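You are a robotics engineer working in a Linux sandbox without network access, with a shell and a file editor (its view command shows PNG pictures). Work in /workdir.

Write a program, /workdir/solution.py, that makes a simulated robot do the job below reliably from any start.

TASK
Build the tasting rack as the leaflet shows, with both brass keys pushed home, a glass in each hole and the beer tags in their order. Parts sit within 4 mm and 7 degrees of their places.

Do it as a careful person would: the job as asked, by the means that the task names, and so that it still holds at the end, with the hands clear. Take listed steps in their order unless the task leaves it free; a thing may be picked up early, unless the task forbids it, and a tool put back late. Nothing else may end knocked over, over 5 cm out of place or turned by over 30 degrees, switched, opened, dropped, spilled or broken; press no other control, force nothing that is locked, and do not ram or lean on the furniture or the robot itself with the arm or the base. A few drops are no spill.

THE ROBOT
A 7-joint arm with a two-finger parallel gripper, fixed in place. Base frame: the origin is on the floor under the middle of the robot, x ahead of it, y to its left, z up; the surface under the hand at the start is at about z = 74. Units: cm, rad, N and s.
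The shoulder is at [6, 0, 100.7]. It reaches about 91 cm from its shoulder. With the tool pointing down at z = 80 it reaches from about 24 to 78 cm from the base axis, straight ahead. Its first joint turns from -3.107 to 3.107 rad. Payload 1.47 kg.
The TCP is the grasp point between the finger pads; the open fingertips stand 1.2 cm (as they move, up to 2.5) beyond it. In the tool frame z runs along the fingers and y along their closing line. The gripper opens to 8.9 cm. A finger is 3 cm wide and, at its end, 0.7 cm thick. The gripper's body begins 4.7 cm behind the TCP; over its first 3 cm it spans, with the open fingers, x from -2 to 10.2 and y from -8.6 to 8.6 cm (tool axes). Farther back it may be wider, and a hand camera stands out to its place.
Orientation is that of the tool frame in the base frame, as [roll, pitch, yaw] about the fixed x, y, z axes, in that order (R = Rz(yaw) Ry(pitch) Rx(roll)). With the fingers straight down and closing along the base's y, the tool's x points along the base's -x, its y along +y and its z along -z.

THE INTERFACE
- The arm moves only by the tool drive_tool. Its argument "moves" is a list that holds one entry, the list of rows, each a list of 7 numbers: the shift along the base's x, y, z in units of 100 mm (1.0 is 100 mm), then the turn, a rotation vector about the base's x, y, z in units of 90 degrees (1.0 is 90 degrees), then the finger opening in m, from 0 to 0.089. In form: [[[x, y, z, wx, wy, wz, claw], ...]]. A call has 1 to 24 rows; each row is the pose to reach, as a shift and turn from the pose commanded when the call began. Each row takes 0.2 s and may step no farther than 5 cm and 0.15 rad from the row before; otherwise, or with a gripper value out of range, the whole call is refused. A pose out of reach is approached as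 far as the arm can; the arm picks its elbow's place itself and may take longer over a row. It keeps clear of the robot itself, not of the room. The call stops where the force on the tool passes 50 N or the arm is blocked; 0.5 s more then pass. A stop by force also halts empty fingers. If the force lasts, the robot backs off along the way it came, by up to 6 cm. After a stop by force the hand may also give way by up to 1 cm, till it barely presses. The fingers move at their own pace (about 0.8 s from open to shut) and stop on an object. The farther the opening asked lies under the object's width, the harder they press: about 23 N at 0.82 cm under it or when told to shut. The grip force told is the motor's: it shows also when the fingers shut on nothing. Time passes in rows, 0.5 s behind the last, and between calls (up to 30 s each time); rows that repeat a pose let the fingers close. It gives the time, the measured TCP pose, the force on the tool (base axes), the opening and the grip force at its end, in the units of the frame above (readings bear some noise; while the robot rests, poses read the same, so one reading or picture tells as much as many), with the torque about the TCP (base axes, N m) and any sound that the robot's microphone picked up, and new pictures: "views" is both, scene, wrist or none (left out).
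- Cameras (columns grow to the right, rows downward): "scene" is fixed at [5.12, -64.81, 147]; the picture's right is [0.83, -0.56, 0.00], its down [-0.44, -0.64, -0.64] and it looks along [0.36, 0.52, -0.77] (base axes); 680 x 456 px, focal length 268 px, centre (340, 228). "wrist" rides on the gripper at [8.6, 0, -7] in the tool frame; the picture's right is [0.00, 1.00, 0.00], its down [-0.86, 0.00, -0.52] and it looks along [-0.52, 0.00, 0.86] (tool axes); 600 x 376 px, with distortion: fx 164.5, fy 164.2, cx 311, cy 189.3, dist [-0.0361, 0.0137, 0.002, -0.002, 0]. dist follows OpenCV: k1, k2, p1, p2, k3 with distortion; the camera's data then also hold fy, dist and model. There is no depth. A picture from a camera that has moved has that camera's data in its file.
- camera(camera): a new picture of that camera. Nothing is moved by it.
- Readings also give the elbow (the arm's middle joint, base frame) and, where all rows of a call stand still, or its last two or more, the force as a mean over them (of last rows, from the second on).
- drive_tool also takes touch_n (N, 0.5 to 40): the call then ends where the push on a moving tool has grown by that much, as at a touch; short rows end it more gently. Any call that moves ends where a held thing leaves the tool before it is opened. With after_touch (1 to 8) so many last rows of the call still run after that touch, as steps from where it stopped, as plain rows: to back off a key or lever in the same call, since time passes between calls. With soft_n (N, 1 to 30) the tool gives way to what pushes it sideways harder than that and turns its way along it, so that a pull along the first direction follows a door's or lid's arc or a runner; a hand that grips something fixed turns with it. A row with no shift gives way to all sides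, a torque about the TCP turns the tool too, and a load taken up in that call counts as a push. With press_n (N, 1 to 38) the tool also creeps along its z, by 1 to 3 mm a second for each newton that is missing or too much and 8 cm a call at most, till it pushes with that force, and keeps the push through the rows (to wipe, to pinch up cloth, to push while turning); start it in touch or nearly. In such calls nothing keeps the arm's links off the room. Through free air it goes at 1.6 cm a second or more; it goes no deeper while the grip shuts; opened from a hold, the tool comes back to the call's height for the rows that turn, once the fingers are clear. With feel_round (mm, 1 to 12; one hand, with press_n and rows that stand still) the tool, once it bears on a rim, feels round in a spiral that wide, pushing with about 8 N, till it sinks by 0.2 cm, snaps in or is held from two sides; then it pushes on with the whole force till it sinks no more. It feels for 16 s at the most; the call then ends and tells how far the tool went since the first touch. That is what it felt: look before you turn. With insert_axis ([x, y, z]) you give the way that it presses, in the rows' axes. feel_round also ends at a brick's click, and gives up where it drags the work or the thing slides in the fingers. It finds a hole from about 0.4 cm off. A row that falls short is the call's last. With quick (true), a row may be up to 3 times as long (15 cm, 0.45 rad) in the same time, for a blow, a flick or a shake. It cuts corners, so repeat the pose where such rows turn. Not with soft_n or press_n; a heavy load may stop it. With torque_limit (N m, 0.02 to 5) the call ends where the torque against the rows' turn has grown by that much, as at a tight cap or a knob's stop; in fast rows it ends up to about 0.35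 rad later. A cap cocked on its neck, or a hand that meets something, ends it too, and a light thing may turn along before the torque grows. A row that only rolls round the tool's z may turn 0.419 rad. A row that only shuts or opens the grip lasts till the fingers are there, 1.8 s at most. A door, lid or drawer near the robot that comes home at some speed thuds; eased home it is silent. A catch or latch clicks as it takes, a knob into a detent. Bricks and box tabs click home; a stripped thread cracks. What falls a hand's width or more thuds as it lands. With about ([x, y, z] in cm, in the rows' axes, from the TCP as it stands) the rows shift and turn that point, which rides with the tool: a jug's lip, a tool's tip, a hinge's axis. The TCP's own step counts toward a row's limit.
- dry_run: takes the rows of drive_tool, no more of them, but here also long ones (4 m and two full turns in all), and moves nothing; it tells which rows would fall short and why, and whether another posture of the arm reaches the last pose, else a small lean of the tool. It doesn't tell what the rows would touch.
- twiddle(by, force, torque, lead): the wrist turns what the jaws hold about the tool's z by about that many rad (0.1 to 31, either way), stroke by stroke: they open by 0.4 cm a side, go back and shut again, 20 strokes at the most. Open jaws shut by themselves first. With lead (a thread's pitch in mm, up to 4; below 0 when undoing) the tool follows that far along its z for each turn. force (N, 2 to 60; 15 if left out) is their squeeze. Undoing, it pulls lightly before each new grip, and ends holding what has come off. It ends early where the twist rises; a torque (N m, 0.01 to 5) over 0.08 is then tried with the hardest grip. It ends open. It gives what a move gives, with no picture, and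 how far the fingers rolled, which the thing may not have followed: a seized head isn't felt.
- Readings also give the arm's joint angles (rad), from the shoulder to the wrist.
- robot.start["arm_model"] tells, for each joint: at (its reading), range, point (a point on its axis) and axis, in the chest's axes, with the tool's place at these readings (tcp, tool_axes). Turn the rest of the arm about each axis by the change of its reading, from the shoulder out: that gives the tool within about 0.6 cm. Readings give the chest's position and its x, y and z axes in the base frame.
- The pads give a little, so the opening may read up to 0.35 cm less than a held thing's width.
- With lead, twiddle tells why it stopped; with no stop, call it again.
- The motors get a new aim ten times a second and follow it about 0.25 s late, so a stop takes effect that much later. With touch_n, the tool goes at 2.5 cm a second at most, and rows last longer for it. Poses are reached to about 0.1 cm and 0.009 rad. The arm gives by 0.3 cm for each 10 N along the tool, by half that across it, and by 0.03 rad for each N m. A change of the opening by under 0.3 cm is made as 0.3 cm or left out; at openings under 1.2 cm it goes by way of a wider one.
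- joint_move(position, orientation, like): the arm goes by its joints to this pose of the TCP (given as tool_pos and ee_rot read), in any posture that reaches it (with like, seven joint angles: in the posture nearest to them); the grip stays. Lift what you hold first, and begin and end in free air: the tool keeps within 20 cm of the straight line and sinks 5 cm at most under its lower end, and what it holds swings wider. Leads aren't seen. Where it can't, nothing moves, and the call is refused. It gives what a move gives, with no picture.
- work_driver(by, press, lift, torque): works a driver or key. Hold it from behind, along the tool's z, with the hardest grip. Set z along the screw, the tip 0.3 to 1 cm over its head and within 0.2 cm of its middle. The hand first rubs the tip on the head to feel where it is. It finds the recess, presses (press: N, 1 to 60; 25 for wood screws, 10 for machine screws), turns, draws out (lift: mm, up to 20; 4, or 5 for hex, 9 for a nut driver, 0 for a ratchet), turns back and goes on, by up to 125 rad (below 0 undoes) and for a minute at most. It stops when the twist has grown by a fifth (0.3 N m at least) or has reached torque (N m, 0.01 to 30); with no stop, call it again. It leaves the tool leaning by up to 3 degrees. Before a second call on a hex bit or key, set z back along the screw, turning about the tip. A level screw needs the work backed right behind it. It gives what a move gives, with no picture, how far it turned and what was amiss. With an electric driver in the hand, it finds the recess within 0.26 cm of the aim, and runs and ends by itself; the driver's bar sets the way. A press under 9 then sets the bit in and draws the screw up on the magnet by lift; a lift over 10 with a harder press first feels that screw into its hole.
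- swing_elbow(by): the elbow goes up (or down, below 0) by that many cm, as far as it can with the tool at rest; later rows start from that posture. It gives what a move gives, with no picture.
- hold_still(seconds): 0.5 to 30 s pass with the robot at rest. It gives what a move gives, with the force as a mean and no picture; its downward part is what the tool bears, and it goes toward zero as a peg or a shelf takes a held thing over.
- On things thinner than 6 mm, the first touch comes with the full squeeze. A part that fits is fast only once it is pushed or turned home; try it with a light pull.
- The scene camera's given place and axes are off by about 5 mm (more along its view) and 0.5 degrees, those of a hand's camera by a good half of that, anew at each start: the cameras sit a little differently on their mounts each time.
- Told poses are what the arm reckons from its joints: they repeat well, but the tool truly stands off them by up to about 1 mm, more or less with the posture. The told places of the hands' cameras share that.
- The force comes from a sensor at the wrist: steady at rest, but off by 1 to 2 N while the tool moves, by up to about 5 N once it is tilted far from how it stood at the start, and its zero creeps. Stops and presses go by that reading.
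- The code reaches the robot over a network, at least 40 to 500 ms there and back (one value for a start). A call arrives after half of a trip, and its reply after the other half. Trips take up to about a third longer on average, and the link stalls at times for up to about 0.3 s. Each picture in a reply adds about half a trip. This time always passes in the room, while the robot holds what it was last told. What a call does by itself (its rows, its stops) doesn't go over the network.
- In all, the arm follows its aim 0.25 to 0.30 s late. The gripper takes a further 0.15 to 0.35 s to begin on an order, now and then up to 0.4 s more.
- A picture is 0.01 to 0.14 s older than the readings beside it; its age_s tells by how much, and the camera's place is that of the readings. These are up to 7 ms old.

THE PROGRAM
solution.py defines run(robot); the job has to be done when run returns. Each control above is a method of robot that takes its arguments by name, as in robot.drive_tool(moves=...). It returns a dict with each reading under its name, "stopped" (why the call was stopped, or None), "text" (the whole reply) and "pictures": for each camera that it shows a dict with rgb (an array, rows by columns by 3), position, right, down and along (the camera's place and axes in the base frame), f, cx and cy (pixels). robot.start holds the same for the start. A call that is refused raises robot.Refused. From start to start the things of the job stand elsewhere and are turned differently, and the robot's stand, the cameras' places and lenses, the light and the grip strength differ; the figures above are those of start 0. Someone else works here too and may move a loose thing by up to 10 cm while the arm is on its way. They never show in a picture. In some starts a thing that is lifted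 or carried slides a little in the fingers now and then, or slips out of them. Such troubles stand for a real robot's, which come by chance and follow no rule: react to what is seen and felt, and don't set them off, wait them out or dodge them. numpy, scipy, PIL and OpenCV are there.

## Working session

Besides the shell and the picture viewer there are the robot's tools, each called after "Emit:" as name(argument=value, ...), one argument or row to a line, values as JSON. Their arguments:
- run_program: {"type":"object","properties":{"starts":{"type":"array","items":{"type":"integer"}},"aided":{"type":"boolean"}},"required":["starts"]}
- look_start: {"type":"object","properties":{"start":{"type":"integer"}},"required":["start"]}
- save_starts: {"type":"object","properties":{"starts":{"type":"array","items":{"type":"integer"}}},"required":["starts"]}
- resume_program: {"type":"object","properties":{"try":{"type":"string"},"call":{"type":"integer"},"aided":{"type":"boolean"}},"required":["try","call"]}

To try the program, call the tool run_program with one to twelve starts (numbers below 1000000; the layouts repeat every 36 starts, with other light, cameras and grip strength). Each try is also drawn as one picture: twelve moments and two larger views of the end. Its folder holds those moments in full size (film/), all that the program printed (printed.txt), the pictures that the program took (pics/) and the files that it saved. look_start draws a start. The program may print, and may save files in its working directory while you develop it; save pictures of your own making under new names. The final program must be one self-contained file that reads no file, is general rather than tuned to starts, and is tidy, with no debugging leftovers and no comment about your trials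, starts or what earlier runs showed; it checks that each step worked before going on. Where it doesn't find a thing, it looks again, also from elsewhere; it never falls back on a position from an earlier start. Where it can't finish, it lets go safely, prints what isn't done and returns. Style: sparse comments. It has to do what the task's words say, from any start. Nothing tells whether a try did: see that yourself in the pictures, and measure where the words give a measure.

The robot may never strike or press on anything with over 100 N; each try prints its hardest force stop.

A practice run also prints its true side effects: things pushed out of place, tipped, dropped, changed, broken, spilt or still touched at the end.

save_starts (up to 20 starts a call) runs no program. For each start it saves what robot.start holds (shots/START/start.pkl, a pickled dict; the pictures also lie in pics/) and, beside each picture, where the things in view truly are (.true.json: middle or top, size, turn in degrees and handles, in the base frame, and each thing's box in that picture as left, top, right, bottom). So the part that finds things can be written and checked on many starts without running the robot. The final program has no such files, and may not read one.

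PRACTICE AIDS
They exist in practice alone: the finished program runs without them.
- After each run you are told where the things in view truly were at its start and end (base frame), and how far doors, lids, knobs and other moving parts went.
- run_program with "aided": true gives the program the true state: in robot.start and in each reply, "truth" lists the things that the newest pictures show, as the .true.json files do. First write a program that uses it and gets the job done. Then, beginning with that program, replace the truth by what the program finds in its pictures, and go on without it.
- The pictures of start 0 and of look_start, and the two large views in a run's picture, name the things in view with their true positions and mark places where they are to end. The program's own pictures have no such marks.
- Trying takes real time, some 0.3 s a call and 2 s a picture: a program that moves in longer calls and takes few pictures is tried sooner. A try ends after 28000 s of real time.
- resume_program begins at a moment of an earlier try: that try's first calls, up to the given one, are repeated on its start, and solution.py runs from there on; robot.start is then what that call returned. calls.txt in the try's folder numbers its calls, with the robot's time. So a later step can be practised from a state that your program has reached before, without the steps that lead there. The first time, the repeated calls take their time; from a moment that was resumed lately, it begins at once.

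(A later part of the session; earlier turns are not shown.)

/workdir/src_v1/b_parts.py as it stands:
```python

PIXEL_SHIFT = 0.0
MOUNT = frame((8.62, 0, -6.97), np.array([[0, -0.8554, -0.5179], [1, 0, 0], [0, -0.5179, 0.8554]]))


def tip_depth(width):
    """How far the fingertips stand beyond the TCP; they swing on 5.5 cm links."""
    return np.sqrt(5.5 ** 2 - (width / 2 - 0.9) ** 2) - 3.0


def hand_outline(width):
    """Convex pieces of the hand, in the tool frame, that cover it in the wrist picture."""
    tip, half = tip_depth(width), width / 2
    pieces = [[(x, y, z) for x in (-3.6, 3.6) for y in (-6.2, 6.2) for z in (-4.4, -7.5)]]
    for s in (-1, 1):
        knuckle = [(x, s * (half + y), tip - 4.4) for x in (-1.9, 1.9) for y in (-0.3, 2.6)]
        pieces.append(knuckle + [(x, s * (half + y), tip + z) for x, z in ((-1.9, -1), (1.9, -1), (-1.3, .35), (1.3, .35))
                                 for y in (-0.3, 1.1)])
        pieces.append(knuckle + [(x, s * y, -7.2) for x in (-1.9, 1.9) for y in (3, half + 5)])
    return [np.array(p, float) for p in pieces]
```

```bash
cd /workdir; cat src/k_build.py
```

```text
LEG_PLACES, DECK_PLACE = [frame((x, ROW_Y, 0)) for x in (-LEG_X, LEG_X)], frame((0, ROW_Y, 5))
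KEY_PLACES, KEY_HANDOVER = [flat(-17.65, ROW_Y, 5, np.pi), flat(17.65, ROW_Y, 5, 0)], 1.05
ENTRY = {LEG: 1.05, TAG: 1.1, DECK: 3.75, GLASS: 5.0}
SEATED = {LEG: 0.6, TAG: 0.6, DECK: 1.2, GLASS: 2.2}
PECKS = 0.12 * np.array([(0, 0), (1, 0), (-1, 0), (0, 1), (0, -1), (1, 1), (-1, -1), (1, -1), (-1, 1), (2.2, 0), (-2.2, 0),
                         (2.2, 1), (-2.2, -1), (2.2, -1), (-2.2, 1), (0, 2), (0, -2)])
Step = collections.namedtuple("Step", "name place things")


class Builder(Hand):
    """The steps of the leaflet."""

    def __init__(self, robot):
        super().__init__(robot)
        table, self.relaid, self.in_doubt = self.table, set(), False
        self.steps = [Step("leg", place, table.legs) for place in LEG_PLACES] + [Step("deck", DECK_PLACE, [table.deck])]
        self.steps += [Step("key", place, table.keys) for place in KEY_PLACES]
        self.steps += [Step(tag.name, frame((x, TAG_Y, -1.1)), [tag]) for x, tag in zip(PLACES_X, table.tags)]
        self.steps += [Step("glass", frame((x, ROW_Y, 0)), table.glasses) for x in PLACES_X]

    def open_steps(self):
        paddle = self.table.paddle
        return [step for step in self.steps if not any(
            t.base is paddle and norm(t.pos - apply(paddle.pose, step.place[:3, 3])) < 1 for t in step.things)]

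    def survey(self):
        """Finds everything that is still needed, looking from more places while something is missing."""
        table, joints, first = self.table, self.arm.joints, self.table.top is None
        views, table.known = [], not first
        if first:
            for bearing in (np.clip(joints.bearing(self.arm.tool[:3, 3]), -0.3, 0.3), 0.7, -0.7):
                self.arm.settle(self.lookout(bearing, 42, 108, 0.5))
                views.append(self.look())
                if table.choose(table.paddle, views, [p for _, p in spot_paddle(views)]):
                    break
        if table.paddle.pose is None:
            raise Trouble("the paddle was not found")
        bearing, missing = joints.bearing(table.paddle.pos), []
        for tour in (((-0.5, 54, 0.45), (-0.8, 42, 0.1), (0, 38, 0.3), (0.6, 48, 0.35)),
                     ((0.9, 40, 0.1), (0.2, 58, 0.4), (-0.3, 36, 0), (-0.9, 58, 0.3), (-1.3, 42, 0.2))):
            for turned, out, lean in tour:
                self.travel(self.lookout(bearing + turned, out, 106, lean), MAX_WIDTH)
                views.append(self.look())
            missing = self.find_all(views, first)
            if not missing:
                table.known = True
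                return table.map_top(views) if first else None
        raise Trouble("not found: " + ", ".join(missing))

    def find_all(self, views, first):
        table, joints = self.table, self.arm.joints

        def find(thing, spot):
            known = [] if thing.pose is None else [thing.pose]
            return table.choose(thing, views, known) or table.choose(thing, views, [p for _, p in spot(views)])

        if first:
            self.calibrate(views, [table.paddle])
        spots = [(table.paddle, spot_paddle), (table.leaflet, spot_leaflet)] + [(table.deck, spot_deck)] * first
        missing = [thing.name for thing, spot in spots if not find(thing, spot)]
        if missing:
            return missing
        if first:
            close = []
            for roll in (-1.9, 0, 1.9):
                self.travel(self.lookout(joints.bearing(table.paddle.pos), joints.distance(table.paddle.pos) - 6, 91, 0, roll))
                close.append(self.look())
            self.calibrate(views + close, [table.paddle, table.deck])
            table.track(table.leaflet, views)
        return ["block"] * (not table.find_block(views)) + ["a glass or key"] * (first and not table.find_loose(views))

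    def calibrate(self, views, flats):
        """Finds how the camera really sits on the hand, together with the places of flat things on the table."""
        def pose(x, k):
            return flats[k].pose @ flat(x[7 + 3 * k], x[8 + 3 * k], x[6], x[9 + 3 * k])

        fit = Fit([Sight(v, thing.shape, lambda x, v=v, k=k: inv(v.told @ nudge(x)) @ pose(x, k))
                   for v in views for k, thing in enumerate(flats)],
                  [0.3] * 3 + [0.008] * 3 + [0.05] + [1, 1, 0.1] * len(flats), (7, 6, 4, 3, 2, 1.5, 1.5),
                  np.r_[self.mount[:3, 3], turn_of(self.mount), np.zeros(1 + 3 * len(flats))])
        log("calibrate", fit.x, fit.share)
        self.mount = nudge(fit.x)
        for k, thing in enumerate(flats):
            thing.pose = pose(fit.x, k)
        for view in views:
            view.pose = view.told @ self.mount

    def follow_rack(self, views, shape=None):
        """Updates the rack's pose by the pieces that matter for a part of this shape."""
        table = self.table
        by = [table.paddle] + [t for t in table.legs + [table.deck] * (shape is not TAG) if t.base is table.paddle]
        extra = solids_of(table.held.shape, inv(views[0].pose) @ self.arm.tool @ self.in_hand, 0.1) if table.held else []
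        table.known = table.track(table.paddle, views, by, 0.5, 10, spread=NEARLY, extra=extra)
        if not table.known:
            raise Trouble("the rack is not where it was")

    def line_up(self, place):
        """Brings the held part over its place by a picture; gives the tool's pose with the part seated."""
        paddle, shape = self.table.paddle, self.table.held.shape
        above = Z * (ENTRY[shape] + 2.6)
        aside = -11 * paddle.pose[:3, 1] * np.sign(paddle.pose[:3, 1] @ paddle.pos) * (shape is DECK)
        self.travel(shifted(paddle.pose @ place @ inv(self.in_hand), above + aside))
        view = self.look()
        self.inspect(view)
        self.follow_rack([view], shape)
        T = paddle.pose @ place @ inv(self.in_hand)
        self.arm.move(shifted(T, above - Z * 0.3), step=2, wait=1)
        self.check_hold()
        return T

    def insert(self, place):
        """Lowers the held part into its place, which is given in the paddle's frame."""
        thing = self.table.held
        T = self.line_up(place)
        if self.lower(T) > SEATED[thing.shape] and not self.feel_in(place, T):
            self.arm.shift(Z * (ENTRY[thing.shape] + 1), step=0.5)
            raise Trouble(f"the {thing.name} does not go in")
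        self.release()
        self.back_off()
        self.confirm(thing, place)

    def feel_in(self, place, T):
        """Measures beside the slot how far the part has slid in the fingers, then tries spots round the aim."""
        arm, shape = self.arm, self.table.held.shape
        axes = self.table.paddle.pose[:3, :2].T[[0, 1] if shape is TAG else [1, 0]]
        arm.shift(Z * (ENTRY[shape] + 0.4), step=0.5)
        if shape in (LEG, TAG):
            arm.shift(0.6 * axes[1])
            slid = self.lower(shifted(T, 0.6 * axes[1]), 0.2) - ENTRY[shape]
            log("slid", slid)
            self.in_hand = inv(T) @ shifted(T @ self.in_hand, -Z * slid * (slid > 0.2))
            arm.shift(Z * 0.6, step=0.5)
        T = self.line_up(place)
        for peck in PECKS * (1 if shape in (LEG, TAG) else 2):
            aim = shifted(T, peck @ axes)
            arm.move(shifted(aim, Z * (arm.aim - aim)[2, 3]), wait=1)
            left = self.lower(aim, 0.2)
            if left < SEATED[shape]:
                return True
            arm.shift(Z * max(0.5, ENTRY[shape] + 0.5 - left), step=0.5)
        return False

    def confirm(self, thing, place):
        """Checks by a picture that a part sits in its place; a tag shows that only from the front."""
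        table = self.table
        thing.pose, thing.base = table.paddle.pose @ place, table.paddle
        front = shifted(self.arm.aim, 2 * Z - 10 * table.paddle.pose[:3, 1])
        views = thing.shape is TAG and self.look_from(front) or [self.look()]
        self.follow_rack(views, thing.shape)
        wanted = thing.pose
        if thing.shape is GLASS:
            seen = self.sight(thing, views[0])
        else:
            seen = table.track(thing, views, least=10, share=0.5, spread=(.1, .1, .05, .01, .01, .01), reaches=(3, 2, 1.5))
        far, angle = gap(thing.pose, wanted)
        log("confirm", thing.name, seen, far, angle)
        if not seen or angle > 0.09 or far > (0.22 if thing.shape is KEY and not thing.sure else 0.35):
            raise thing.lose("does not sit in its place")

    def insert_key(self, place):
        """Slides the key part way in along the deck, lets go, and pushes it home with shut fingers."""
        arm, table = self.arm, self.table

        def key_out(out, aside=0.0, up=0.0):
            return table.paddle.pose @ place @ frame((out, aside, up)) @ inv(self.in_hand)

        self.travel(key_out(2.6, up=2.2))
        view = self.look()
        self.inspect(view)
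        self.follow_rack([view])
        arm.move(key_out(2.5, up=1.9))
        if self.lower(key_out(2.5, up=1.1), 0.2, 3) < -0.3:
            self.lower(key_out(2.5, up=0.15), 0.08, 2)
        up = max((arm.tool - key_out(2.5))[2, 3], -0.15) + 0.06
        for aside, higher in ((0, 0), (0.13, 0), (-0.13, 0), (0, 0.12), (0.26, 0.05), (-0.26, 0.05)):
            arm.move(key_out(2.5, aside, up + higher), step=0.3)
            arm.move(key_out(KEY_HANDOVER, aside, up + higher), step=0.1, touch_n=4)
            self.check_hold()
            log("slide", (inv(table.paddle.pose @ place) @ arm.tool @ self.in_hand)[:3, 3])
            if (inv(table.paddle.pose @ place) @ arm.tool @ self.in_hand)[0, 3] < 1.4:
                key = self.release()
                arm.shift(3 * (table.paddle.pose @ place)[:3, 0], step=1)
                return self.push_home(key, place)
        arm.move(key_out(2.6, up=up + 0.2), step=0.5)
        arm.shift(Z * 1.5)
        raise Trouble("the key does not go in")

    def pusher(self, place):
        """The tool's pose with shut fingers behind a key that is home."""
        home, things = self.table.paddle.pose @ place, Obstacles([self.table.leaflet])
        poses = [home @ frame(X * 2.1) @ hold.tool(0) for hold in HOLDS[KEY]]
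        return max(poses, key=lambda T: max(self.merit(T, 0, things), -9) - gap(T, self.arm.aim)[1])

    def push_home(self, key, place):
        arm, out, pusher = self.arm, (self.table.paddle.pose @ place)[:3, 0], self.pusher(place)
        arm.move(shifted(pusher, out * 1.7), opening=0, wait=3)
        arm.move(pusher, step=0.1, touch_n=3)
        log("home", (arm.tool - pusher)[:3, 3] @ out, arm.force, arm.stopped and arm.stopped[:30])
        arm.shift(out * 1.0, opening=3.0)
        self.back_off()
        self.confirm(key, place)

    def reclaim(self, thing):
        """Finds a lost part, and takes it as done if it sits in an open place."""
        table = self.table
        self.search(thing)
        for step in self.open_steps():
            for turned in HOLDS[thing.shape][0].turns if thing in step.things else ():
                place = step.place @ turned
                off = inv(table.paddle.pose @ place) @ thing.pose
                far, angle = norm(apply(off, thing.shape.middle) - thing.shape.middle), norm(turn_of(off))
                if thing.shape is KEY and 0.2 < off[0, 3] < 1.5 and norm(off[1:3, 3]) < 0.35 and angle < 0.3:
                    self.travel(shifted(self.pusher(place), (table.paddle.pose @ place)[:3, 0] * 1.7 + Z * 3), 0)
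                    return self.push_home(thing, place)
                if far < 0.35 and (thing.upright if thing.shape is GLASS else angle < 0.1):
                    thing.pose, thing.base = table.paddle.pose @ place, table.paddle
                    return

    def awkward_key(self):
        """A key that the hand could hardly take once the legs and the deck stand."""
        table = self.table
        fixed = [table.paddle, table.leaflet] + [Thing("", step.things[0].shape, table.paddle.pose @ step.place) for step in self.steps[:3]]
        for key in (t for t in table.keys if t not in self.relaid):
            later = self.plan_move(key, fixed)
            if not later or later[0].merit < 0:
                now = self.plan_move(key, fixed[:2])
                if now and (not later or now[0].merit > later[0].merit + 0.5):
                    return key

    def fill(self, step):
        """Puts a part into the step's place, or first sets it where it can be gripped for that."""
        table, shape = self.table, step.things[0].shape
        goal = table.paddle.pose @ step.place @ frame(X * KEY_HANDOVER * (shape is KEY))
        loose = sorted((t for t in step.things if t.base is not table.paddle), key=lambda t: -self.arm.joints.distance(t.pos))

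        def first_grip(**options):
            return next(filter(None, (self.plan_grip(t, [goal], **options) for t in loose)), None)

        grip = first_grip(least=0.3)
        if not grip and (shape is not KEY or loose[-1] in self.relaid):
            grip = first_grip()
        if not grip:
            return self.relaid.add(self.relay(loose[-1]))
        self.pick(grip)
        (self.insert_key if shape is KEY else self.insert)(step.place @ grip.put_turn)

    def astray(self, thing):
        """Whether a loose part has fallen over or lies on the rack."""
        rack = Obstacles(self.table.group(self.table.paddle))
        return thing.base is None and (not thing.upright or rack.nearest(apply(thing.pose, thing.shape.skin) - Z * 0.3).min() < -0.1)

    def review(self):
        """Looks the rack over from above and marks as lost what is not in its place; tells whether it is complete."""
        table, joints, views = self.table, self.arm.joints, []
        for x in (-16, 16):
            spot = apply(table.paddle.pose, (x, ROW_Y, 0))
            self.travel(self.lookout(joints.bearing(spot), joints.distance(spot) - 9, TABLE + 22, 0), MAX_WIDTH)
            views.append(self.look())
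        self.follow_rack(views)
        for thing in table.group(table.paddle)[1:]:
            if thing.shape is GLASS:
                gone = max(rim_near(view, thing.pose)[0] for view in views) < 0.3
            else:
                fit, move = table.fit([thing], views, (.1, .1, .05, .01, .01, .01), (3, 2, 1.5))
                gone = fit.samples > 20 and (fit.share < 0.4 or norm(fit.x[:3]) > 0.25)
            log("check", thing.name, gone)
            if gone and not thing.sure:
                print("Trouble:", thing.lose("is out of place"))
        self.in_doubt = False
        return not self.open_steps()

    def act(self):
        """Does the next thing that is due; tells whether the job is done."""
        table = self.table
        if table.held:
            return self.put_away()
        if not table.known:
            return self.survey()
        for thing in table.parts:
            if thing.pose is None:
                return self.reclaim(thing)
        steps = self.open_steps()
        if self.in_doubt or not steps:
            return self.review()
        for thing in table.parts:
            if self.astray(thing) and not (thing is table.deck and steps[0].name == "deck"):
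                self.relay(thing)
                return False
        key = len(steps) == len(self.steps) and self.awkward_key()
        return self.relaid.add(self.relay(key)) if key else self.fill(steps[0])

    def build(self, patience=18):
        """Works till the job is done, or till that many actions in a row have brought it no further."""
        fewest, idle = len(self.steps), 0
        while idle < patience:
            try:
                if self.act():
                    return True
            except (Trouble, self.arm.robot.Refused) as trouble:
                log("TROUBLE", trouble, self.arm.stopped)
                print("Trouble:", trouble)
                self.in_doubt = True
            except Hopeless as reason:
                print("Giving up:", reason)
                break
            left = len(self.open_steps())
            fewest, idle = (left, 0) if left < fewest else (fewest, idle + 1)
        return False

    def give_up(self):
        """Lets go of what is held once it rests on something, and takes the hand up."""
        arm = self.arm
        if self.table.held:
            arm.shift(Z * (TABLE - arm.aim[2, 3]), step=0.4, touch_n=4)
            self.release()
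            self.back_off()
        arm.shift(Z * max(0, TABLE + 20 - arm.aim[2, 3]), step=1, touch_n=10)


def run(robot):
    builder = Builder(robot)
    if not builder.build():
        log("GAVE UP")
        builder.give_up()
        print("Not done:", ", ".join(step.name for step in builder.open_steps()) or "the last check of the rack")
```

```bash
cd /workdir; cat src/g_plan.py src/f2_hull.py src/c2_shapes.py src/b_parts.py
```

```text
FULL_STRETCH, LEAST_STRETCH, LEAST_BEND, MAX_ROLL = 64.3, 15.0, 0.03, 2.9


@functools.lru_cache(None)
def hand_points(width):
    """Points on the hand and wrist, in the tool frame."""
    tip, half, wide = tip_depth(width), width / 2, 5.4 + 0.38 * width
    finger = [(tip, 1.25, half, half + 0.7), (tip - 1, 1.5, half, half + 0.7), (tip - 1.1, 1.5, half, half + 1.35),
              (tip - 3, 1.6, half, half + 1.5), (tip - 4, 1.8, half, half + 2.2), (-4.2, 1.8, half, wide), (-7.5, 1.8, 0, wide)]
    points = []
    for a, b in zip(finger, finger[1:]):
        for z, x, y0, y1 in np.linspace(a, b, int((a[0] - b[0]) / 0.6) + 2):
            points += [(u, side * v, z) for u in np.linspace(-x, x, 5) for v in (y0, y1) for side in (-1, 1)]
    boxes = [((-3.5, -5.5, -12), (3.5, 5.5, -4.2)), ((-6, -2.5, -12), (-3.5, 2.5, -7.6)), ((7, -2.3, -10.5), (11.2, 2.3, -6.0)),
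             ((3.5, -1.5, -13), (9, 1.5, -8.5))]
    points += [p for lo, hi in boxes for p in skin(lo, hi, 1.4)]
    points += [(5.5 * np.cos(a), 5.5 * np.sin(a), z) for a in degrees(0, 360, 40) for z in range(-13, -32, -3)]
    return np.array(points)


class Cloud:
    """Points that move with the tool, sorted into coarse cells."""

    def __init__(self, points):
        cells, index = np.unique(np.round(points / 3), axis=0, return_inverse=True)
        self.points, self.centres, self.index = points, cells * 3, index.ravel()


@functools.lru_cache(None)
def hand_cloud(width):
    return Cloud(hand_points(width))


class Planner:
    """Ways for the hand, in cylinder coordinates round the shoulder."""

    def __init__(self, joints):
        self.joints, self.axis = joints, joints.shoulder * (1, 1, 0)

    def split(self, T):
        """bearing, distance, height, roll against the bearing, and the tool's lean"""
        pos, swing = T[:3, 3], np.cross(-Z, T[:3, 2])
        swing = unit(swing) * np.arctan2(norm(swing), -T[2, 2])
        heading, bearing = yaw_of(turn(-swing) @ T[:3, :3]), self.joints.bearing(pos)
        return np.r_[bearing, self.joints.distance(pos), pos[2], wrap(heading - bearing), (turn(-Z * bearing) @ swing)[:2]]

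    def join(self, c):
        pos = self.axis + (c[1] * np.cos(c[0]), c[1] * np.sin(c[0]), c[2])
        return frame(pos, turn(Z * c[0]) @ turn((c[4], c[5], 0)) @ turn(Z * c[3]) @ DOWN)

    def reaches(self, T):
        return LEAST_STRETCH < self.joints.stretch(T) < FULL_STRETCH and abs(self.split(T)[3]) < MAX_ROLL

    def pulled_in(self, c):
        """The pose, drawn toward the robot as far as its reach asks for."""
        for _ in range(2):
            c = c - np.eye(6)[1] * 1.1 * max(0, self.joints.stretch(self.join(c)) - FULL_STRETCH)
        return self.join(c)

    def leg(self, a, b):
        probes = [self.pulled_in(c) for c in np.linspace(a, b, 5)]
        count = int(1 + 4 * np.max([np.divide(gap(P, Q), (4.3, 0.135)) for P, Q in zip(probes, probes[1:])]))
        return [self.pulled_in(a + (b - a) * k / count) for k in range(1, count + 1)]

    def route(self, start, goal, cloud, obstacles):
        """The lowest way that keeps well clear, or else the clearest one."""
        a, b = self.split(start), self.split(goal)

        def room(T):
            return obstacles.clearance(T, cloud, 3.2)

        def way_out(c, rise, cap, swing):
            up = np.r_[c[0] + (swing or 0) * (c[1] > cap), c[1], max(a[2], b[2]) + rise, c[3:]]
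            return [c] + [up] * (swing is not None) + [np.r_[up[0], min(c[1], cap), up[2:]]]

        need, far = min(3.0, room(start) - 0.1, room(goal) - 0.1), max(a[1], b[1])
        ways = [(rise + 0.25 * max(0, far - cap) + extra, rise, cap, swing) for rise in (0, 3, 6, 10, 15)
                for cap in (99, 68, 60, 52, 44, 36) for swing, extra in ((None, 0), (0, 3), (0.13, 6), (-0.13, 6))
                if cap < far or (cap == 99 and swing is None)]
        best = (-np.inf, None)
        for _, *way in sorted(ways, key=lambda w: w[0]):
            corners = way_out(a, *way) + way_out(b, *way)[::-1]
            legs = [self.leg(p, q) for p, q in zip(corners, corners[1:]) if norm(p - q) > 1e-6]
            poses = [T for part in legs for T in part + part[-1:]][:-1]
            spare = np.inf
            for k, (before, T) in enumerate(zip([start] + poses, poses)):
                wanted = min(3.0, need + 0.4 * min(norm((T - end)[:3, 3]) for end in (start, goal)))
                spare = min(spare, room(T) - wanted, room(between(before, T, 0.5)) - need)
                if spare < best[0]:
                    break
            if spare >= 0:
                return poses
            best = max(best, (spare, poses), key=lambda c: c[0])
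        return best[1] if best[0] + need > -0.3 else None


def is_yellow(t):
    shine = ramp(t[..., 2], 0.4, 0.55)
    return ramp(t[..., 1] - 0.15 * t[..., 0] + 0.06 * shine, -0.045, 0.02) * ramp(t[..., 0] + 0.2 * shine, 0.35, 0.6)


COLOURS = {
    "key": is_yellow,
    "wheat tag": is_yellow,
    "leg": lambda t: ramp(0.1 * t[..., 0] - t[..., 1], 0.05, 0.085) * ramp(t[..., 0], 0.25, 0.45) * ramp(t[..., 2], 0.1, -0.1),
    "glass": lambda t: np.maximum(ramp(t[..., 1], 0.015, 0.04) * ramp(t[..., 0], 0.55, 0.4), ramp(t[..., 2], 0.5, 0.65)),
    "pilsner tag": lambda t: ramp(-t[..., 0] - 0.6 * np.minimum(t[..., 2], 0), 0.15, 0.32) * ramp(t[..., 0], 0.25, 0.15),
    "pale ale tag": lambda t: ramp(t[..., 0] - 0.25 * t[..., 2], 1.0, 1.2) * ramp(t[..., 1], 0.06, 0.12),
    "amber tag": lambda t: ramp(t[..., 1], -0.05, -0.12),
    "stout tag": lambda t: ramp(t[..., 0], 0.15, 0.24) * ramp(t[..., 0] + 0.4 * t[..., 2], 0.4, 0.25) * ramp(t[..., 2], -0.15, -0.35)}
SIDES = [turn(v) for v in (X * 0, X * np.pi, X * np.pi / 2, -X * np.pi / 2, Y * np.pi / 2, -Y * np.pi / 2)]


class Hull:
    """A grid of cells above the table, each with the votes of all views that it is filled by a thing of one colour."""

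    def __init__(self, views, thing, others, centre, half, cell):
        self.cell, self.corner = cell, np.r_[centre[:2] - half, TABLE - cell / 2]
        self.shape, self.grains = thing.shape, thing.shape.surface(thing.shape.size / 11, 0.15) - thing.shape.middle
        counts = (int(2 * half / cell),) * 2 + (int(min(15, centre[2] - TABLE + half) / cell),)
        self.points = self.corner + cell * np.moveaxis(np.indices(counts), 0, -1)
        cells, self.votes = self.points.reshape(-1, 3), np.zeros(counts)
        near = [t for t in others if t.shape is not GLASS and Obstacles([t]).nearest(centre[None])[0] < half + 12]
        for view in views:
            mask = COLOURS[thing.name](cv2.GaussianBlur(view.tint, (0, 0), 0.6)).astype(np.float32)
            gaps = np.ones((9, 9) if thing.shape in (TAG, GLASS) else (3, 3), np.uint8)
            value, seen = view.at(self.points, cv2.morphologyEx(mask, cv2.MORPH_CLOSE, gaps))
            P = apply(inv(view.pose), cells)
            covered, alike = np.zeros((2, len(P)), bool)
            covered[seen.ravel()] = hidden(P[seen.ravel()], solids_in(view, near, 0.05))
            likely = (seen & (value > 0.3)).ravel()
            alike[likely] = hidden(P[likely] * 4, solids_in(view, [t for t in others if t.shape.size < 12 or t.shape is thing.shape], 0.15))
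            self.votes += (value - 0.65) * seen * ~(covered | alike).reshape(counts) / len(views)
        apart = Obstacles(near).nearest(cells).reshape(counts) if near else np.full(counts, 99.0)
        self.votes[apart < -cell] = -0.65
        self.afloat = np.minimum(apart, self.points[..., 2] - TABLE) > 0.5 * self.shape.size

    def likeliest(self, count):
        """Separate spots with many votes, at which a part could be resting on something."""
        blurred = ndimage.gaussian_filter(np.maximum(self.votes, 0), 0.15 * self.shape.size / self.cell, mode="constant") * ~self.afloat
        for _ in range(count):
            spot = self.points.reshape(-1, 3)[blurred.argmax()]
            blurred[norm(self.points - spot) < 0.6 * self.shape.size] = 0
            yield spot

    def rate(self, turns, middles):
        at = (np.einsum("nij,pj->inp", turns, self.grains) + (middles - self.corner).T[..., None]) / self.cell
        return ndimage.map_coordinates(self.votes, at, order=1, cval=-0.65).mean(1) - 0.004 * (middles[:, 2] - TABLE)

    def poses(self, spot, tilting, count=8):
        """Shakes many copies of the shape till they lie in the cells with most votes; gives the best distinct ones."""
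        random, size = np.random.default_rng(0), self.shape.size
        turns = np.array([turn(Z * yaw) @ side for side in SIDES for yaw in degrees(0, 360, 12)])
        middles = spot + random.normal(size=(len(turns), 3)) * 0.05 * size
        scores = self.rate(turns, middles)
        for step in np.geomspace(0.12, 0.005, 120):
            moved = middles + random.normal(size=middles.shape) * step * size / 2
            turned = Rotation.from_rotvec(random.normal(size=middles.shape) * step * np.array([tilting, tilting, 1])).as_matrix() @ turns
            rated = self.rate(turned, moved)
            better = rated > scores
            turns[better], middles[better], scores[better] = turned[better], moved[better], rated[better]
        found = []
        for k in np.argsort(-scores):
            pose = frame(middles[k], turns[k]) @ frame(-self.shape.middle)
            if len(found) < count and all(gap(pose, other)[1] > 0.6 for other in found):
                found.append(pose)
        return found


def levelled(shape, pose):
    """The pose, laid exactly flat on what bears it if it nearly is so."""
    ups, near = ([Z, unit(np.array([0, GLASS_HEIGHT, 0.65]))], 0.99) if shape is GLASS else ([side[2] for side in SIDES], 0.998)
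    up = pose[:3, :3] @ max(ups, key=lambda up: up @ pose[2, :3])
    if up[2] < near:
        return pose
    pose = frame(apply(pose, shape.middle), turn(np.cross(up, Z)) @ pose[:3, :3]) @ frame(-shape.middle)
    drop = min(apply(pose, shape.skin)[:, 2].min() - TABLE - np.array([0, 1.2, 1.6, 2.1, 7.1]), key=abs)
    return shifted(pose, -Z * drop * (abs(drop) < 0.35))


def lettering(views, pose, others):
    """How streaky a tag is in its upper half, against the lower."""
    total = 0
    for view in views:
        eye = apply(inv(pose), view.pose[:3, 3]) - TAG.middle
        face = apply(pose, [[(x, 0.35 * np.sign(eye[1]), z) for x in np.linspace(-1.7, 1.7, 24)] for z in np.linspace(0.8, 3.4, 14)])
        value, seen = view.at(face, view.rgb.mean(2))
        seen &= ~hidden(apply(inv(view.pose), face.reshape(-1, 3)), solids_in(view, others, -0.03)).reshape(seen.shape)
        seen &= seen[::-1]
        streaks = np.minimum(np.abs(value[:, 2:] - 2 * value[:, 1:-1] + value[:, :-2]), 25) * (seen[:, 2:] & seen[:, :-2])
        total += (streaks[8:].mean() - streaks[:6].mean()) * eye[1] ** 2 / norm(eye) ** 3
    return total


def oriented(shape, pose, views, others):
    """Of the poses with the same outline, the one that the grips are made for."""
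    if shape is GLASS:
        return pose @ flat(0, 0, 0, np.arctan2(-pose[2, 0], pose[2, 1]))
    if shape is TAG and lettering(views, pose, others) + 0.02 * pose[2, 2] < 0:
        return pose @ frame(2 * TAG.middle, SIDES[1])
    return pose


def paddle_shape():
    s = Shape(0.6).box((-19.6, -6, -2.1), (19.6, 6, 0), skip=["z-"])
    s.boxes.append(np.array([(19.6, -1.9, -2.1), (26.2, 1.9, 0)]))
    s.step = 0.25
    for x in (-LEG_X, LEG_X):
        s.slot(x, ROW_Y, 0, 1.3, 3.7)
    for x in PLACES_X:
        s.slot(x, TAG_Y, 0, 4.7, 0.8)
    return s.done()


def deck_shape():
    s = Shape(0.6).box((-19.8, -3, -1.2), (19.8, 3, 0), skip=["z-"])
    s.step = 0.25
    for x in (-LEG_X, LEG_X):
        s.slot(x, 0, 0, 1.34, 3.1)
    s.step = 0.5
    for x in PLACES_X:
        s.ring(x, 0, 0, 2.44)
    return s.done()


def leg_shape():
    s = Shape(0.2).box((-0.6, -2.8, 0), (0.6, 2.8, 3.8))
    s.box((-0.6, -1.5, 3.8), (0.6, 1.5, 7.1), skip=["z-", "z+"])
    s.box((-0.45, -1.35, 7.1), (0.45, 1.35, 7.55), skip=["z-"])
    s.box((-0.6, -1.8, -1.05), (0.6, 1.8, 0), skip=["z+"])
    return s.done()


def key_shape():
    s = Shape(0.12).box((0.35, -0.7, 0), (1.75, 0.7, 1.9))
    s.box((-1.45, -0.4, 0), (0.35, 0.4, 0.8), skip=["x-", "x+"])
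    s.boxes[-1][0, 0] = -1.75
    return s.done()


def glass_shape():
    s = Shape(0.4).ring(0, 0, GLASS_HEIGHT, 2.5)
    for a in np.radians(np.arange(0, 360, 15)):
        left, out, right = (turn(Z * (a + d)) @ unit(np.array([1, 0, -0.068])) for d in np.radians([-7.5, 0, 7.5]))
        s.edge(*(out * (1, 1, 0) * glass_radius(z) + Z * z for z in (0, GLASS_HEIGHT)), left, right, 0, 0, 0.5)
    s.boxes, s.round = [np.array([(-2.6, -2.6, 0), (2.6, 2.6, GLASS_HEIGHT)])], True
    return s.done()


def leaflet_shape():
    s = Shape(1.0).box((-21, 0, 0), (21, 26, 0.01), skip=["z-", "y+"])
    s.boxes = [np.array([(-21, 0, -0.6), (21, 31, 0)])]
    return s.done()


LEG_X, ROW_Y, TAG_Y, PLACES_X = 17.4, 2.0, -4.4, 6.2 * np.arange(-2, 3)
GLASS_HEIGHT, LEAFLET_LEAN = 9.5, frame((0, 0, 0.25), turn(X * np.pi / 3))
PADDLE, DECK, LEG, KEY, GLASS, LEAFLET = paddle_shape(), deck_shape(), leg_shape(), key_shape(), glass_shape(), leaflet_shape()
BLOCK = Shape(0.6).box((-7, -10, -1.6), (7, 10, 0), skip=["z-"]).done()
TAG = Shape(0.15).box((-2.3, -0.35, 0), (2.3, 0.35, 4.2)).done()

MOUNT = frame((8.62, 0, -6.97), np.array([[0, -0.8554, -0.5179], [1, 0, 0], [0, -0.5179, 0.8554]]))


def tip_depth(width):
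    """How far the fingertips stand beyond the TCP; they swing on 5.5 cm links."""
    return np.sqrt(5.5 ** 2 - (width / 2 - 0.9) ** 2) - 3.0


def hand_outline(width):
    """Convex pieces of the hand, in the tool frame, that cover it in the wrist picture."""
    tip, half = tip_depth(width), width / 2
    pieces = [[(x, y, z) for x in (-3.6, 3.6) for y in (-6.2, 6.2) for z in (-4.4, -7.5)]]
    for s in (-1, 1):
        knuckle = [(x, s * (half + y), tip - 4.4) for x in (-1.9, 1.9) for y in (-0.3, 2.6)]
        pieces.append(knuckle + [(x, s * (half + y), tip + z) for x, z in ((-1.9, -1), (1.9, -1), (-1.3, .35), (1.3, .35))
                                 for y in (-0.3, 1.1)])
        pieces.append(knuckle + [(x, s * y, -7.2) for x in (-1.9, 1.9) for y in (3, half + 5)])
    return [np.array(p, float) for p in pieces]
```

```bash
cd /workdir; cat src/d_kin.py src/e_arm.py; cat x_slip.py devlog.py dev.py
```

```text
UPPER_ARM, FOREARM = 29.8, 35.1


class Kinematics:
    """The arm's joints, for telling what is in reach with the elbow up."""

    def __init__(self, start):
        model = start["arm_model"]
        chest = frame(start["chest position"], np.array(start["chest axes"]).T)
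        self.at, self.range = np.array(model["at"]), np.array(model["range"])
        self.points = apply(chest, model["point"])
        self.axes = unit(np.array(model["axis"]) @ chest[:3, :3].T)
        self.tool = chest @ frame(model["tcp"], Rotation.from_matrix(np.array(model["tool_axes"]).T).as_matrix())
        self.shoulder = self.points[1]

    def forward(self, q):
        T, points, axes = np.eye(4), np.zeros((7, 3)), np.zeros((7, 3))
        for k in range(7):
            points[k], axes[k] = apply(T, self.points[k]), T[:3, :3] @ self.axes[k]
            R = turn(self.axes[k] * (q[k] - self.at[k]))
            T = T @ frame(self.points[k] - R @ self.points[k], R)
        return T @ self.tool, points, axes

    def bearing(self, p):
        return np.arctan2(p[1] - self.shoulder[1], p[0] - self.shoulder[0])

    def distance(self, p):
        return norm(np.asarray(p)[:2] - self.shoulder[:2])

    def wrist(self, T):
        """Where a tool pose puts the wrist, from the shoulder."""
        flange = T[:3, 3] - 24.7 * T[:3, 2] - self.shoulder
        return flange - 7.6 * unit(flange - (flange @ T[:3, 2]) * T[:3, 2])

    def stretch(self, T):
        return norm(self.wrist(T))

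    def bend(self, T):
        """How far the hand is bent down or aside from the forearm's line; below zero the wrist tends to flip over."""
        wrist = self.wrist(T)
        far, out = norm(wrist), unit(wrist * (1, 1, 0))
        slope = np.arcsin(wrist[2] / far) - np.arccos(min(1, (FOREARM ** 2 + far ** 2 - UPPER_ARM ** 2) / (2 * FOREARM * far))) - 0.22
        return T[:3, 2] @ (np.sin(slope) * out - np.cos(slope) * Z) + 0.4 * abs(T[1, 2] * out[0] - T[0, 2] * out[1])

    def solve(self, goal):
        """Joint angles that reach the pose with room to spare, or None."""
        heading = self.bearing(goal[:3, 3] - 20 * goal[:3, 2])
        q = np.array([heading, 0.5, 0, 1.8, 0, 0.8, wrap(heading - yaw_of(goal))])
        use = [0, 1, 3, 4, 5, 6]
        for _ in range(30):
            T, points, axes = self.forward(q)
            miss = np.r_[(goal - T)[:3, 3] / 30, turn_of(goal @ inv(T))]
            if norm(miss) < 1e-3:
                q[6] = wrap(q[6])
                roomy = (q > self.range[:, 0] + 0.08).all() and (q < self.range[:, 1] - 0.08).all()
                return q if roomy and q[5] > 0.1 and q[3] > 0.6 else None
            J = np.r_[np.cross(axes, T[:3, 3] - points).T / 30, axes.T][:, use]
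            dq = J.T @ np.linalg.solve(J @ J.T + 2e-3 * np.eye(6), miss)
            q[use] += dq / max(1, np.abs(dq).max() / 0.4)
        return None

DOWN = np.diag([1.0, -1, -1])
MAX_WIDTH = 8.9


class Trouble(Exception):
    """A step did not work out."""


class Hopeless(Exception):
    """The job cannot be finished."""


def downward(pos, heading, lean=0.0):
    """Tool pose with the camera on the heading's side and the fingers leaning that way."""
    return frame(pos, turn(Z * heading) @ turn(-Y * lean) @ DOWN)


def between(A, B, s):
    return frame(A[:3, 3] + s * (B - A)[:3, 3], turn(s * turn_of(B @ inv(A))) @ A[:3, :3])


def gap(A, B):
    return norm((A - B)[:3, 3]), norm(turn_of(A @ inv(B)))


class Arm:
    """Moves by absolute poses. aim is the commanded pose, tool the measured one."""

    def __init__(self, robot):
        self.robot, self.joints, self.offset = robot, Kinematics(robot.start), np.eye(4)
        self.note(robot.start)
        self.aim, self.aim_known, self.opening = self.tool, False, min(self.width, MAX_WIDTH)

    def note(self, reply):
        self.reply, self.stopped, self.width = reply, reply["stopped"], reply["gripper_width"]
        self.reading = frame(reply["tool_pos"], Rotation.from_euler("xyz", reply["ee_rot"]).as_matrix())
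        self.tool = frame((self.reading + self.offset)[:3, 3], (self.offset @ self.reading)[:3, :3])
        self.force, self.angles = np.array(reply["wrist_force"]), np.array(reply["joint angles"])

    def drive(self, poses, opening=None, **options):
        """Runs through the poses; tells whether it got to the last one."""
        if opening is not None:
            self.opening = float(np.clip(opening, 0, MAX_WIDTH))
        for first in range(0, len(poses), 24):
            part, start = poses[first:first + 24], self.aim
            rows = [[*(T - start)[:3, 3] / 10, *turn_of(T @ inv(start)) / (np.pi / 2), self.opening / 100] for T in part]
            self.note(self.robot.drive_tool(moves=[np.array(rows).tolist()], **options))
            self.aim = part[-1]
            if self.stopped:
                line = [between(a, b, s) for a, b in zip([start] + part, part) for s in np.linspace(0, 1, 21)]
                self.aim = min(line, key=lambda T: np.dot(gap(T, self.tool), (1, 10)))
            off = gap(self.aim, self.tool)
            if off[0] > 0.6 or off[1] > 0.05:
                self.aim, self.aim_known = self.tool, False
                return False
            if self.stopped:
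                return False
        return True

    def move(self, goal, step=4.0, opening=None, wait=0, **options):
        far, angle = gap(self.aim, goal)
        count = int(max(1, np.ceil(far / step), np.ceil(angle / 0.14)))
        poses = [between(self.aim, goal, k / count) for k in range(1, count + 1)]
        return self.drive(poses + [goal] * wait, opening, **options)

    def shift(self, d, step=4.0, **options):
        return self.move(shifted(self.aim, d), step, **options)

    def grip(self, opening):
        self.drive([self.aim], opening)

    def settle(self, goal):
        """Goes to a pose by the joints, which puts the elbow up and fixes the commanded pose."""
        angles = self.joints.solve(goal)
        if angles is None:
            return False
        try:
            self.note(self.robot.joint_move(position=goal[:3, 3].tolist(), like=angles.tolist(),
                                            orientation=Rotation.from_matrix(goal[:3, :3]).as_euler("xyz").tolist()))
        except self.robot.Refused:
            return False
        self.aim_known = not self.stopped
        self.aim = goal if self.aim_known else self.tool
        return self.aim_known

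    def raise_elbow(self):
        try:
            self.note(self.robot.swing_elbow(by=30))
        except self.robot.Refused:
            pass
        log("elbow", self.angles, self.stopped, gap(self.aim, self.tool))

    def picture(self):
        """A wrist picture; its pose is finer than the tool's reading, and so corrects it."""
        view = View(self.robot.camera(camera="wrist")["pictures"]["wrist"], self.width)
        self.tool = view.told @ inv(MOUNT)
        self.offset = frame((self.tool - self.reading)[:3, 3], (self.tool @ inv(self.reading))[:3, :3])
        self.aim, self.aim_known = between(self.aim, self.tool, 0.6 if self.aim_known else 1), True
        return view


_head_for = Hand.head_for
DROP = {"p": 0.5, "done": set(), "rng": None}


def _dropping(self, goal, opening=None):
    thing, arm = self.table.held, self.arm
    if DROP["rng"] is None:
        DROP["rng"] = np.random.default_rng(int(abs(arm.robot.start["tool_pos"][0]) * 100) + 2)
    rng = DROP["rng"]
    if thing is None or thing in DROP["done"]:
        return _head_for(self, goal, opening)
    DROP["done"].add(thing)
    if rng.random() > DROP["p"] * (0.6 if thing.shape is GLASS else 1):
        return _head_for(self, goal, opening)
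    points = np.vstack([hand_points(round(arm.width, 1)), apply(self.in_hand, thing.shape.skin)])
    poses = self.planner.route(arm.aim, goal, Cloud(points), Obstacles(self.table.others())) + [goal] * 4
    k = int(rng.integers(0, min(12, len(poses) - 3)))
    held = arm.opening
    rows = [[*(T - arm.aim)[:3, 3] / 10, *turn_of(T @ inv(arm.aim)) / (np.pi / 2), (held if i < k else self.grip.hold.loose) / 100] for i, T in enumerate(poses[:k + 4])]
    arm.note(arm.robot.drive_tool(moves=[np.array(rows).tolist()]))
    arm.aim, arm.aim_known, arm.opening = arm.tool, False, self.grip.hold.loose
    thing.pose, self.table.held = arm.tool @ self.in_hand, None
    log("DROP", thing.name, k, len(poses), thing.pos)
    raise thing.lose("was dropped")


Hand.head_for = _dropping


class Logged:
    def __init__(self, robot):
        import time
        self.r, self.start, self.Refused, self.log, self.n = robot, robot.start, robot.Refused, [], 0
        self.f = open("log.pkl", "wb")
        self.put("start", {}, robot.start, 0)

    def put(self, name, kw, out, dt):
        import pickle
        pickle.dump((self.n, name, kw, out, dt), self.f)
        self.f.flush()

    def __getattr__(self, name):
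        import time
        def call(**kw):
            t = time.time()
            out = getattr(self.r, name)(**kw)
            self.n += 1
            self.put(name, kw, out, time.time() - t)
            return out
        return call


LOG = {}


def log(*a):
    if a[0] == "dump":
        import pickle
        with open("dumps.pkl", "ab") as f:
            return pickle.dump((LOG["robot"].n,) + a[1:], f)
    if "f" not in LOG:
        LOG["f"] = open("notes.txt", "w")
    with np.printoptions(precision=3, suppress=True, linewidth=200):
        print(LOG["robot"].n if "robot" in LOG else 0, *[round(x, 3) if isinstance(x, float) else x for x in a], file=LOG["f"], flush=True)


_run = run


def run(robot):
    robot = Logged(robot); LOG["robot"] = robot
    _run(robot)


def log_state(table):
    return [(t.pose, t.base and t.base.name, t.last) for t in table.all], table.top
import json,pickle,glob,os,sys
for _f in ('a_base','b_parts','c_fit','c2_shapes','d_kin','e_arm','f_find','f2_hull','g_plan','h_table','i_grips','j_hand','k_build'):
    exec(open(f'/workdir/src/{_f}.py').read())
def loadpic(path):
    c=json.load(open(path+'.json')); c['rgb']=cv2.imread(path+'.png')[:,:,::-1].copy(); return c
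def draw(fit,zoom=3,crop=True,only=None):
    ims={}
    for s,idx,uv,n,off,w in fit.detail:
        if id(s.view) not in ims:
            im=s.view.rgb[:,:,::-1].astype(np.uint8).copy()
            cs,_=cv2.findContours(1-s.view.free,cv2.RETR_LIST,cv2.CHAIN_APPROX_NONE); cv2.drawContours(im,cs,-1,(255,0,255),1)
            ims[id(s.view)]=[cv2.resize(im,None,fx=zoom,fy=zoom,interpolation=cv2.INTER_CUBIC),[]]
        im,pts=ims[id(s.view)]
        for p,o,ww in zip(uv,off,w):
            q=(p+.5)*zoom-.5; pts.append(q)
            cv2.circle(im,tuple(np.round(q*16).astype(int)),12,(0,255,0) if abs(o)<.7 and ww>.1 else (0,0,255),-1,cv2.LINE_AA,4)
    out=[]
    for im,pts in ims.values():
        if crop:
            lo=np.maximum(np.min(pts,0)-15*zoom,0).astype(int); hi=(np.max(pts,0)+15*zoom).astype(int); im=im[lo[1]:hi[1],lo[0]:hi[0]]
        out.append(im)
    return out
def sheet(ims,path='v/a.png',W=1900):
    rows=[];cur=[];w=0
    for im in ims:
        im=im[:,:W]
        if w+im.shape[1]>W: rows.append(cur);cur=[];w=0
        cur.append(im);w+=im.shape[1]
    rows.append(cur)
    R=[]
    for r in rows:
        h=max(i.shape[0] for i in r); x=np.hstack([np.pad(i,((0,h-i.shape[0]),(0,0),(0,0))) for i in r]); R.append(x)
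    W=max(x.shape[1] for x in R)
    cv2.imwrite('/workdir/'+path,np.vstack([np.pad(x,((0,0),(0,W-x.shape[1]),(0,0))) for x in R]))
np.set_printoptions(precision=3,suppress=True,linewidth=170)
def readlog(d):
    out=[]
    with open(glob.glob(f'/workdir/runs/{d}*/log.pkl')[0],'rb') as f:
        while True:
            try: out.append(pickle.load(f))
            except Exception: return out
def tool_of(o): return frame(o['tool_pos'],Rotation.from_euler('xyz',o['ee_rot']).as_matrix())
def readlog(d):
    out=[]
    p=f'/workdir/runs/{d}/log.pkl'
    if not os.path.exists(p): p=sorted(glob.glob(f'/workdir/runs/{d}*/log.pkl'))[0]
    with open(p,'rb') as f:
        while True:
            try: out.append(pickle.load(f))
            except Exception: return out
def pics_of(L,cam='wrist'): return {n:o['pictures'][cam] for n,name,kw,o,dt in L if isinstance(o,dict) and cam in (o.get('pictures') or {})}
def bgr(p,z=1,box=None):
    im=np.array(p['rgb'] if isinstance(p,dict) else p.rgb)[:,:,::-1].astype(np.uint8)
    if box: im=im[box[1]:box[3],box[0]:box[2]]
    return cv2.resize(im,None,fx=z,fy=z,interpolation=cv2.INTER_CUBIC)
def label(im,t):
    im=im.copy(); cv2.putText(im,str(t),(4,16),0,.55,(0,0,255),2); return im
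def dimfit(items,x0,spread,reaches=(4,3,2,1.5,1.5,1.2)):
    """items: (view, shape_fn(x), place(x), solids(x), masked)"""
    x=np.array(x0,float); x0=x.copy(); prior=1/np.array(spread,float)**2
    for reach in reaches:
        J,r,w,det=[],[],[],[]; cache={}
        def sh(fn,k):
            if (fn,k) not in cache: cache[fn,k]=fn(x+(np.eye(len(x))[k]*1e-5 if k>=0 else 0))
            return cache[fn,k]
        for v,fn,pl,so,ma in items:
            s=sh(fn,-1); T=pl(x); idx,uv,n=visible_edges(v,s,T,so(x),ma)
            if not len(idx): continue
            off,con=seek_edges(v,uv,n,reach); jac=np.zeros((len(idx),len(x)))
            for k in range(len(x)):
                s2=sh(fn,k)
                if len(s2.P)!=len(s.P): s2=s
                jac[:,k]=((v.pixels(apply(pl(x+np.eye(len(x))[k]*1e-5),s2.P[idx]))-uv)*n).sum(1)/1e-5
            J.append(jac); r.append(off); w.append(np.clip((con-.5)/2,0,1)); det.append((Sight(v,s,None),idx,uv,n,off,w[-1]))
        J,r,w=np.vstack(J),np.concatenate(r),np.concatenate(w); dx=np.zeros(len(x))
        for sc in np.geomspace(reach,max(.35,reach/5),6):
            W=w/(1+((r-J@dx)/sc)**2)**2; H=(J.T*W)@J+np.diag(prior); dx=np.linalg.solve(H,(J.T*W)@r-prior*(x-x0))
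        x=x+dx
    class F: pass
    f=F(); f.x=x; f.detail=det; f.error=np.sqrt(np.diag(np.linalg.inv(H))); f.share=((np.abs(r-J@dx)<.7)&(w>.1)).mean(); return f
def calib(V,Tp,Td):
    mk=lambda v,T,o:(lambda x: inv(v.told@nudge(x[:6]))@T@flat(x[o],x[o+1],x[6],x[o+2]))
    S=[Sight(v,PADDLE,mk(v,Tp,7)) for v in V]+[Sight(v,DECK,mk(v,Td,10)) for v in V]
    f=Fit(S,[.3]*3+[.008]*3+[.05]+[1,1,.1]*2,reaches=(5,4,3,2,1.5,1.5))
    for v in V: v.pose=v.told@nudge(f.x[:6])
    return f
def tr(L,name): return [t for t in L[0][3]['truth'] if t['name']==name]
def tpose(t,z,dx=0): return flat(t['centre'][0],t['centre'][1],z,np.radians(t['yaw']))@frame((dx,0,0))
def survey(s):
    L=readlog(f'008_start{s}'); V=[View(p,8.89) for p in pics_of(L).values()]
    from tab import truth
    T=truth(s)
    for t in L[0][3]['truth']:
        if not any(np.allclose(t['centre'],u['centre'],atol=.15) for u in T.get(t['name'],[])): T.setdefault(t['name'],[]).append(t)
    calib(V,tpose(T['flight paddle'][0],76.1,-3.3),tpose(T['glass deck'][0],75.2))
    return L,V,T
def cached():
    D=pickle.load(open('/workdir/survey.pkl','rb')); out={}
    base=pics_of(readlog('008_start0'))[2]
    for s,(V,T) in D.items():
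        W=[]
        for rgb,told,pose in V:
            v=View(dict(base,rgb=rgb),8.89); v.told,v.pose=told,pose; W.append(v)
        t0=table_tint(W[1:3])
        for v in W: v.tint=tints(v.rgb)-t0
        out[s]=(W,T)
    return out
def log(*a): pass
def dumps(run):
    out=[]
    with open(f'/workdir/runs/{run}/dumps.pkl','rb') as f:
        while True:
            try: out.append(pickle.load(f))
            except Exception: return out
def drops(run):
    base=next(iter(pics_of(readlog(run)).values())); out=[]; L={n:o for n,_,_,o,_ in readlog(run)}
    for n,kind,*d in dumps(run):
        if kind!='drop': continue
        name,idx,dropped,state,V,tint,truth,where=d; W=[]
        for rgb,told,pose in V:
            v=View(dict(base,rgb=rgb),8.89); v.told,v.pose=told,pose; v.tint=tints(v.rgb)-tint; W.append(v)
        table=Table()
        for t,(nm,pose,bs) in zip(table.all,state): t.pose=pose; t.base={'paddle':table.paddle,'block':table.block}.get(bs)
        tn={'key':'brass key','leg':'rack leg','deck':'glass deck','glass':'flight glass'}.get(name,name)
        c=[t for t in L[n]['truth'] if t['name']==tn]
        out.append((name,table,table.all[idx],dropped,W,min(c,key=lambda t:norm(np.array(t['centre'][:2])-dropped[:2,3])) if c else None,where))
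    return out
class Stop(BaseException): pass
class Fake:
    Refused=type('Refused',(Exception,),{})
    def __init__(s,run,last): s.L=readlog(run); s.start=s.L[0][3]; s.n=0; s.last=last
    def __getattr__(s,name):
        def call(**kw):
            s.n+=1
            if s.n>s.last: raise Stop
            assert s.L[s.n][1]==name,(s.n,name,s.L[s.n][1]); return s.L[s.n][3]
        return call
def state_of(table): return [(t.pose,t.base and t.base.name,t.last) for t in table.all],table.top
def table_of(state):
    table=Table(); table.top=state[1]
    for t,(pose,bs,last) in zip(table.all,state[0]): t.pose,t.last=pose,last; t.base={'paddle':table.paddle,'block':table.block}.get(bs)
    return table
def views_of(run,V,tint):
    P=pics_of(readlog(run)); out=[]
    for told,pose in V:
        p=min(P.values(),key=lambda p:norm(np.array(p['position'])-told[:3,3])+norm(np.array(p['right'])-told[:3,0]))
        v=View(p,8.89); v.pose=pose; v.tint=tints(v.rgb)-tint; out.append(v)
    return out
def searches(run):
    L={n:o for n,_,_,o,_ in readlog(run)}
    for n,kind,*d in dumps(run):
        if kind=='search':
            idx,spot,state,V,tint=d; table=table_of(state); thing=table.all[idx]
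            tn={'key':'brass key','leg':'rack leg','deck':'glass deck','glass':'flight glass'}.get(thing.name,thing.name)
            known=[o.middle for o in table.others(thing) if o.name==thing.name]
            c=[t for m in range(n-8,n+1) for t in L[m].get('truth',[]) if t['name']==tn and all(norm(k-t['centre'])>1.5 for k in known)]
            yield n,table,thing,views_of(run,V,tint),spot,c[-1] if c else None
log_state=state_of
```

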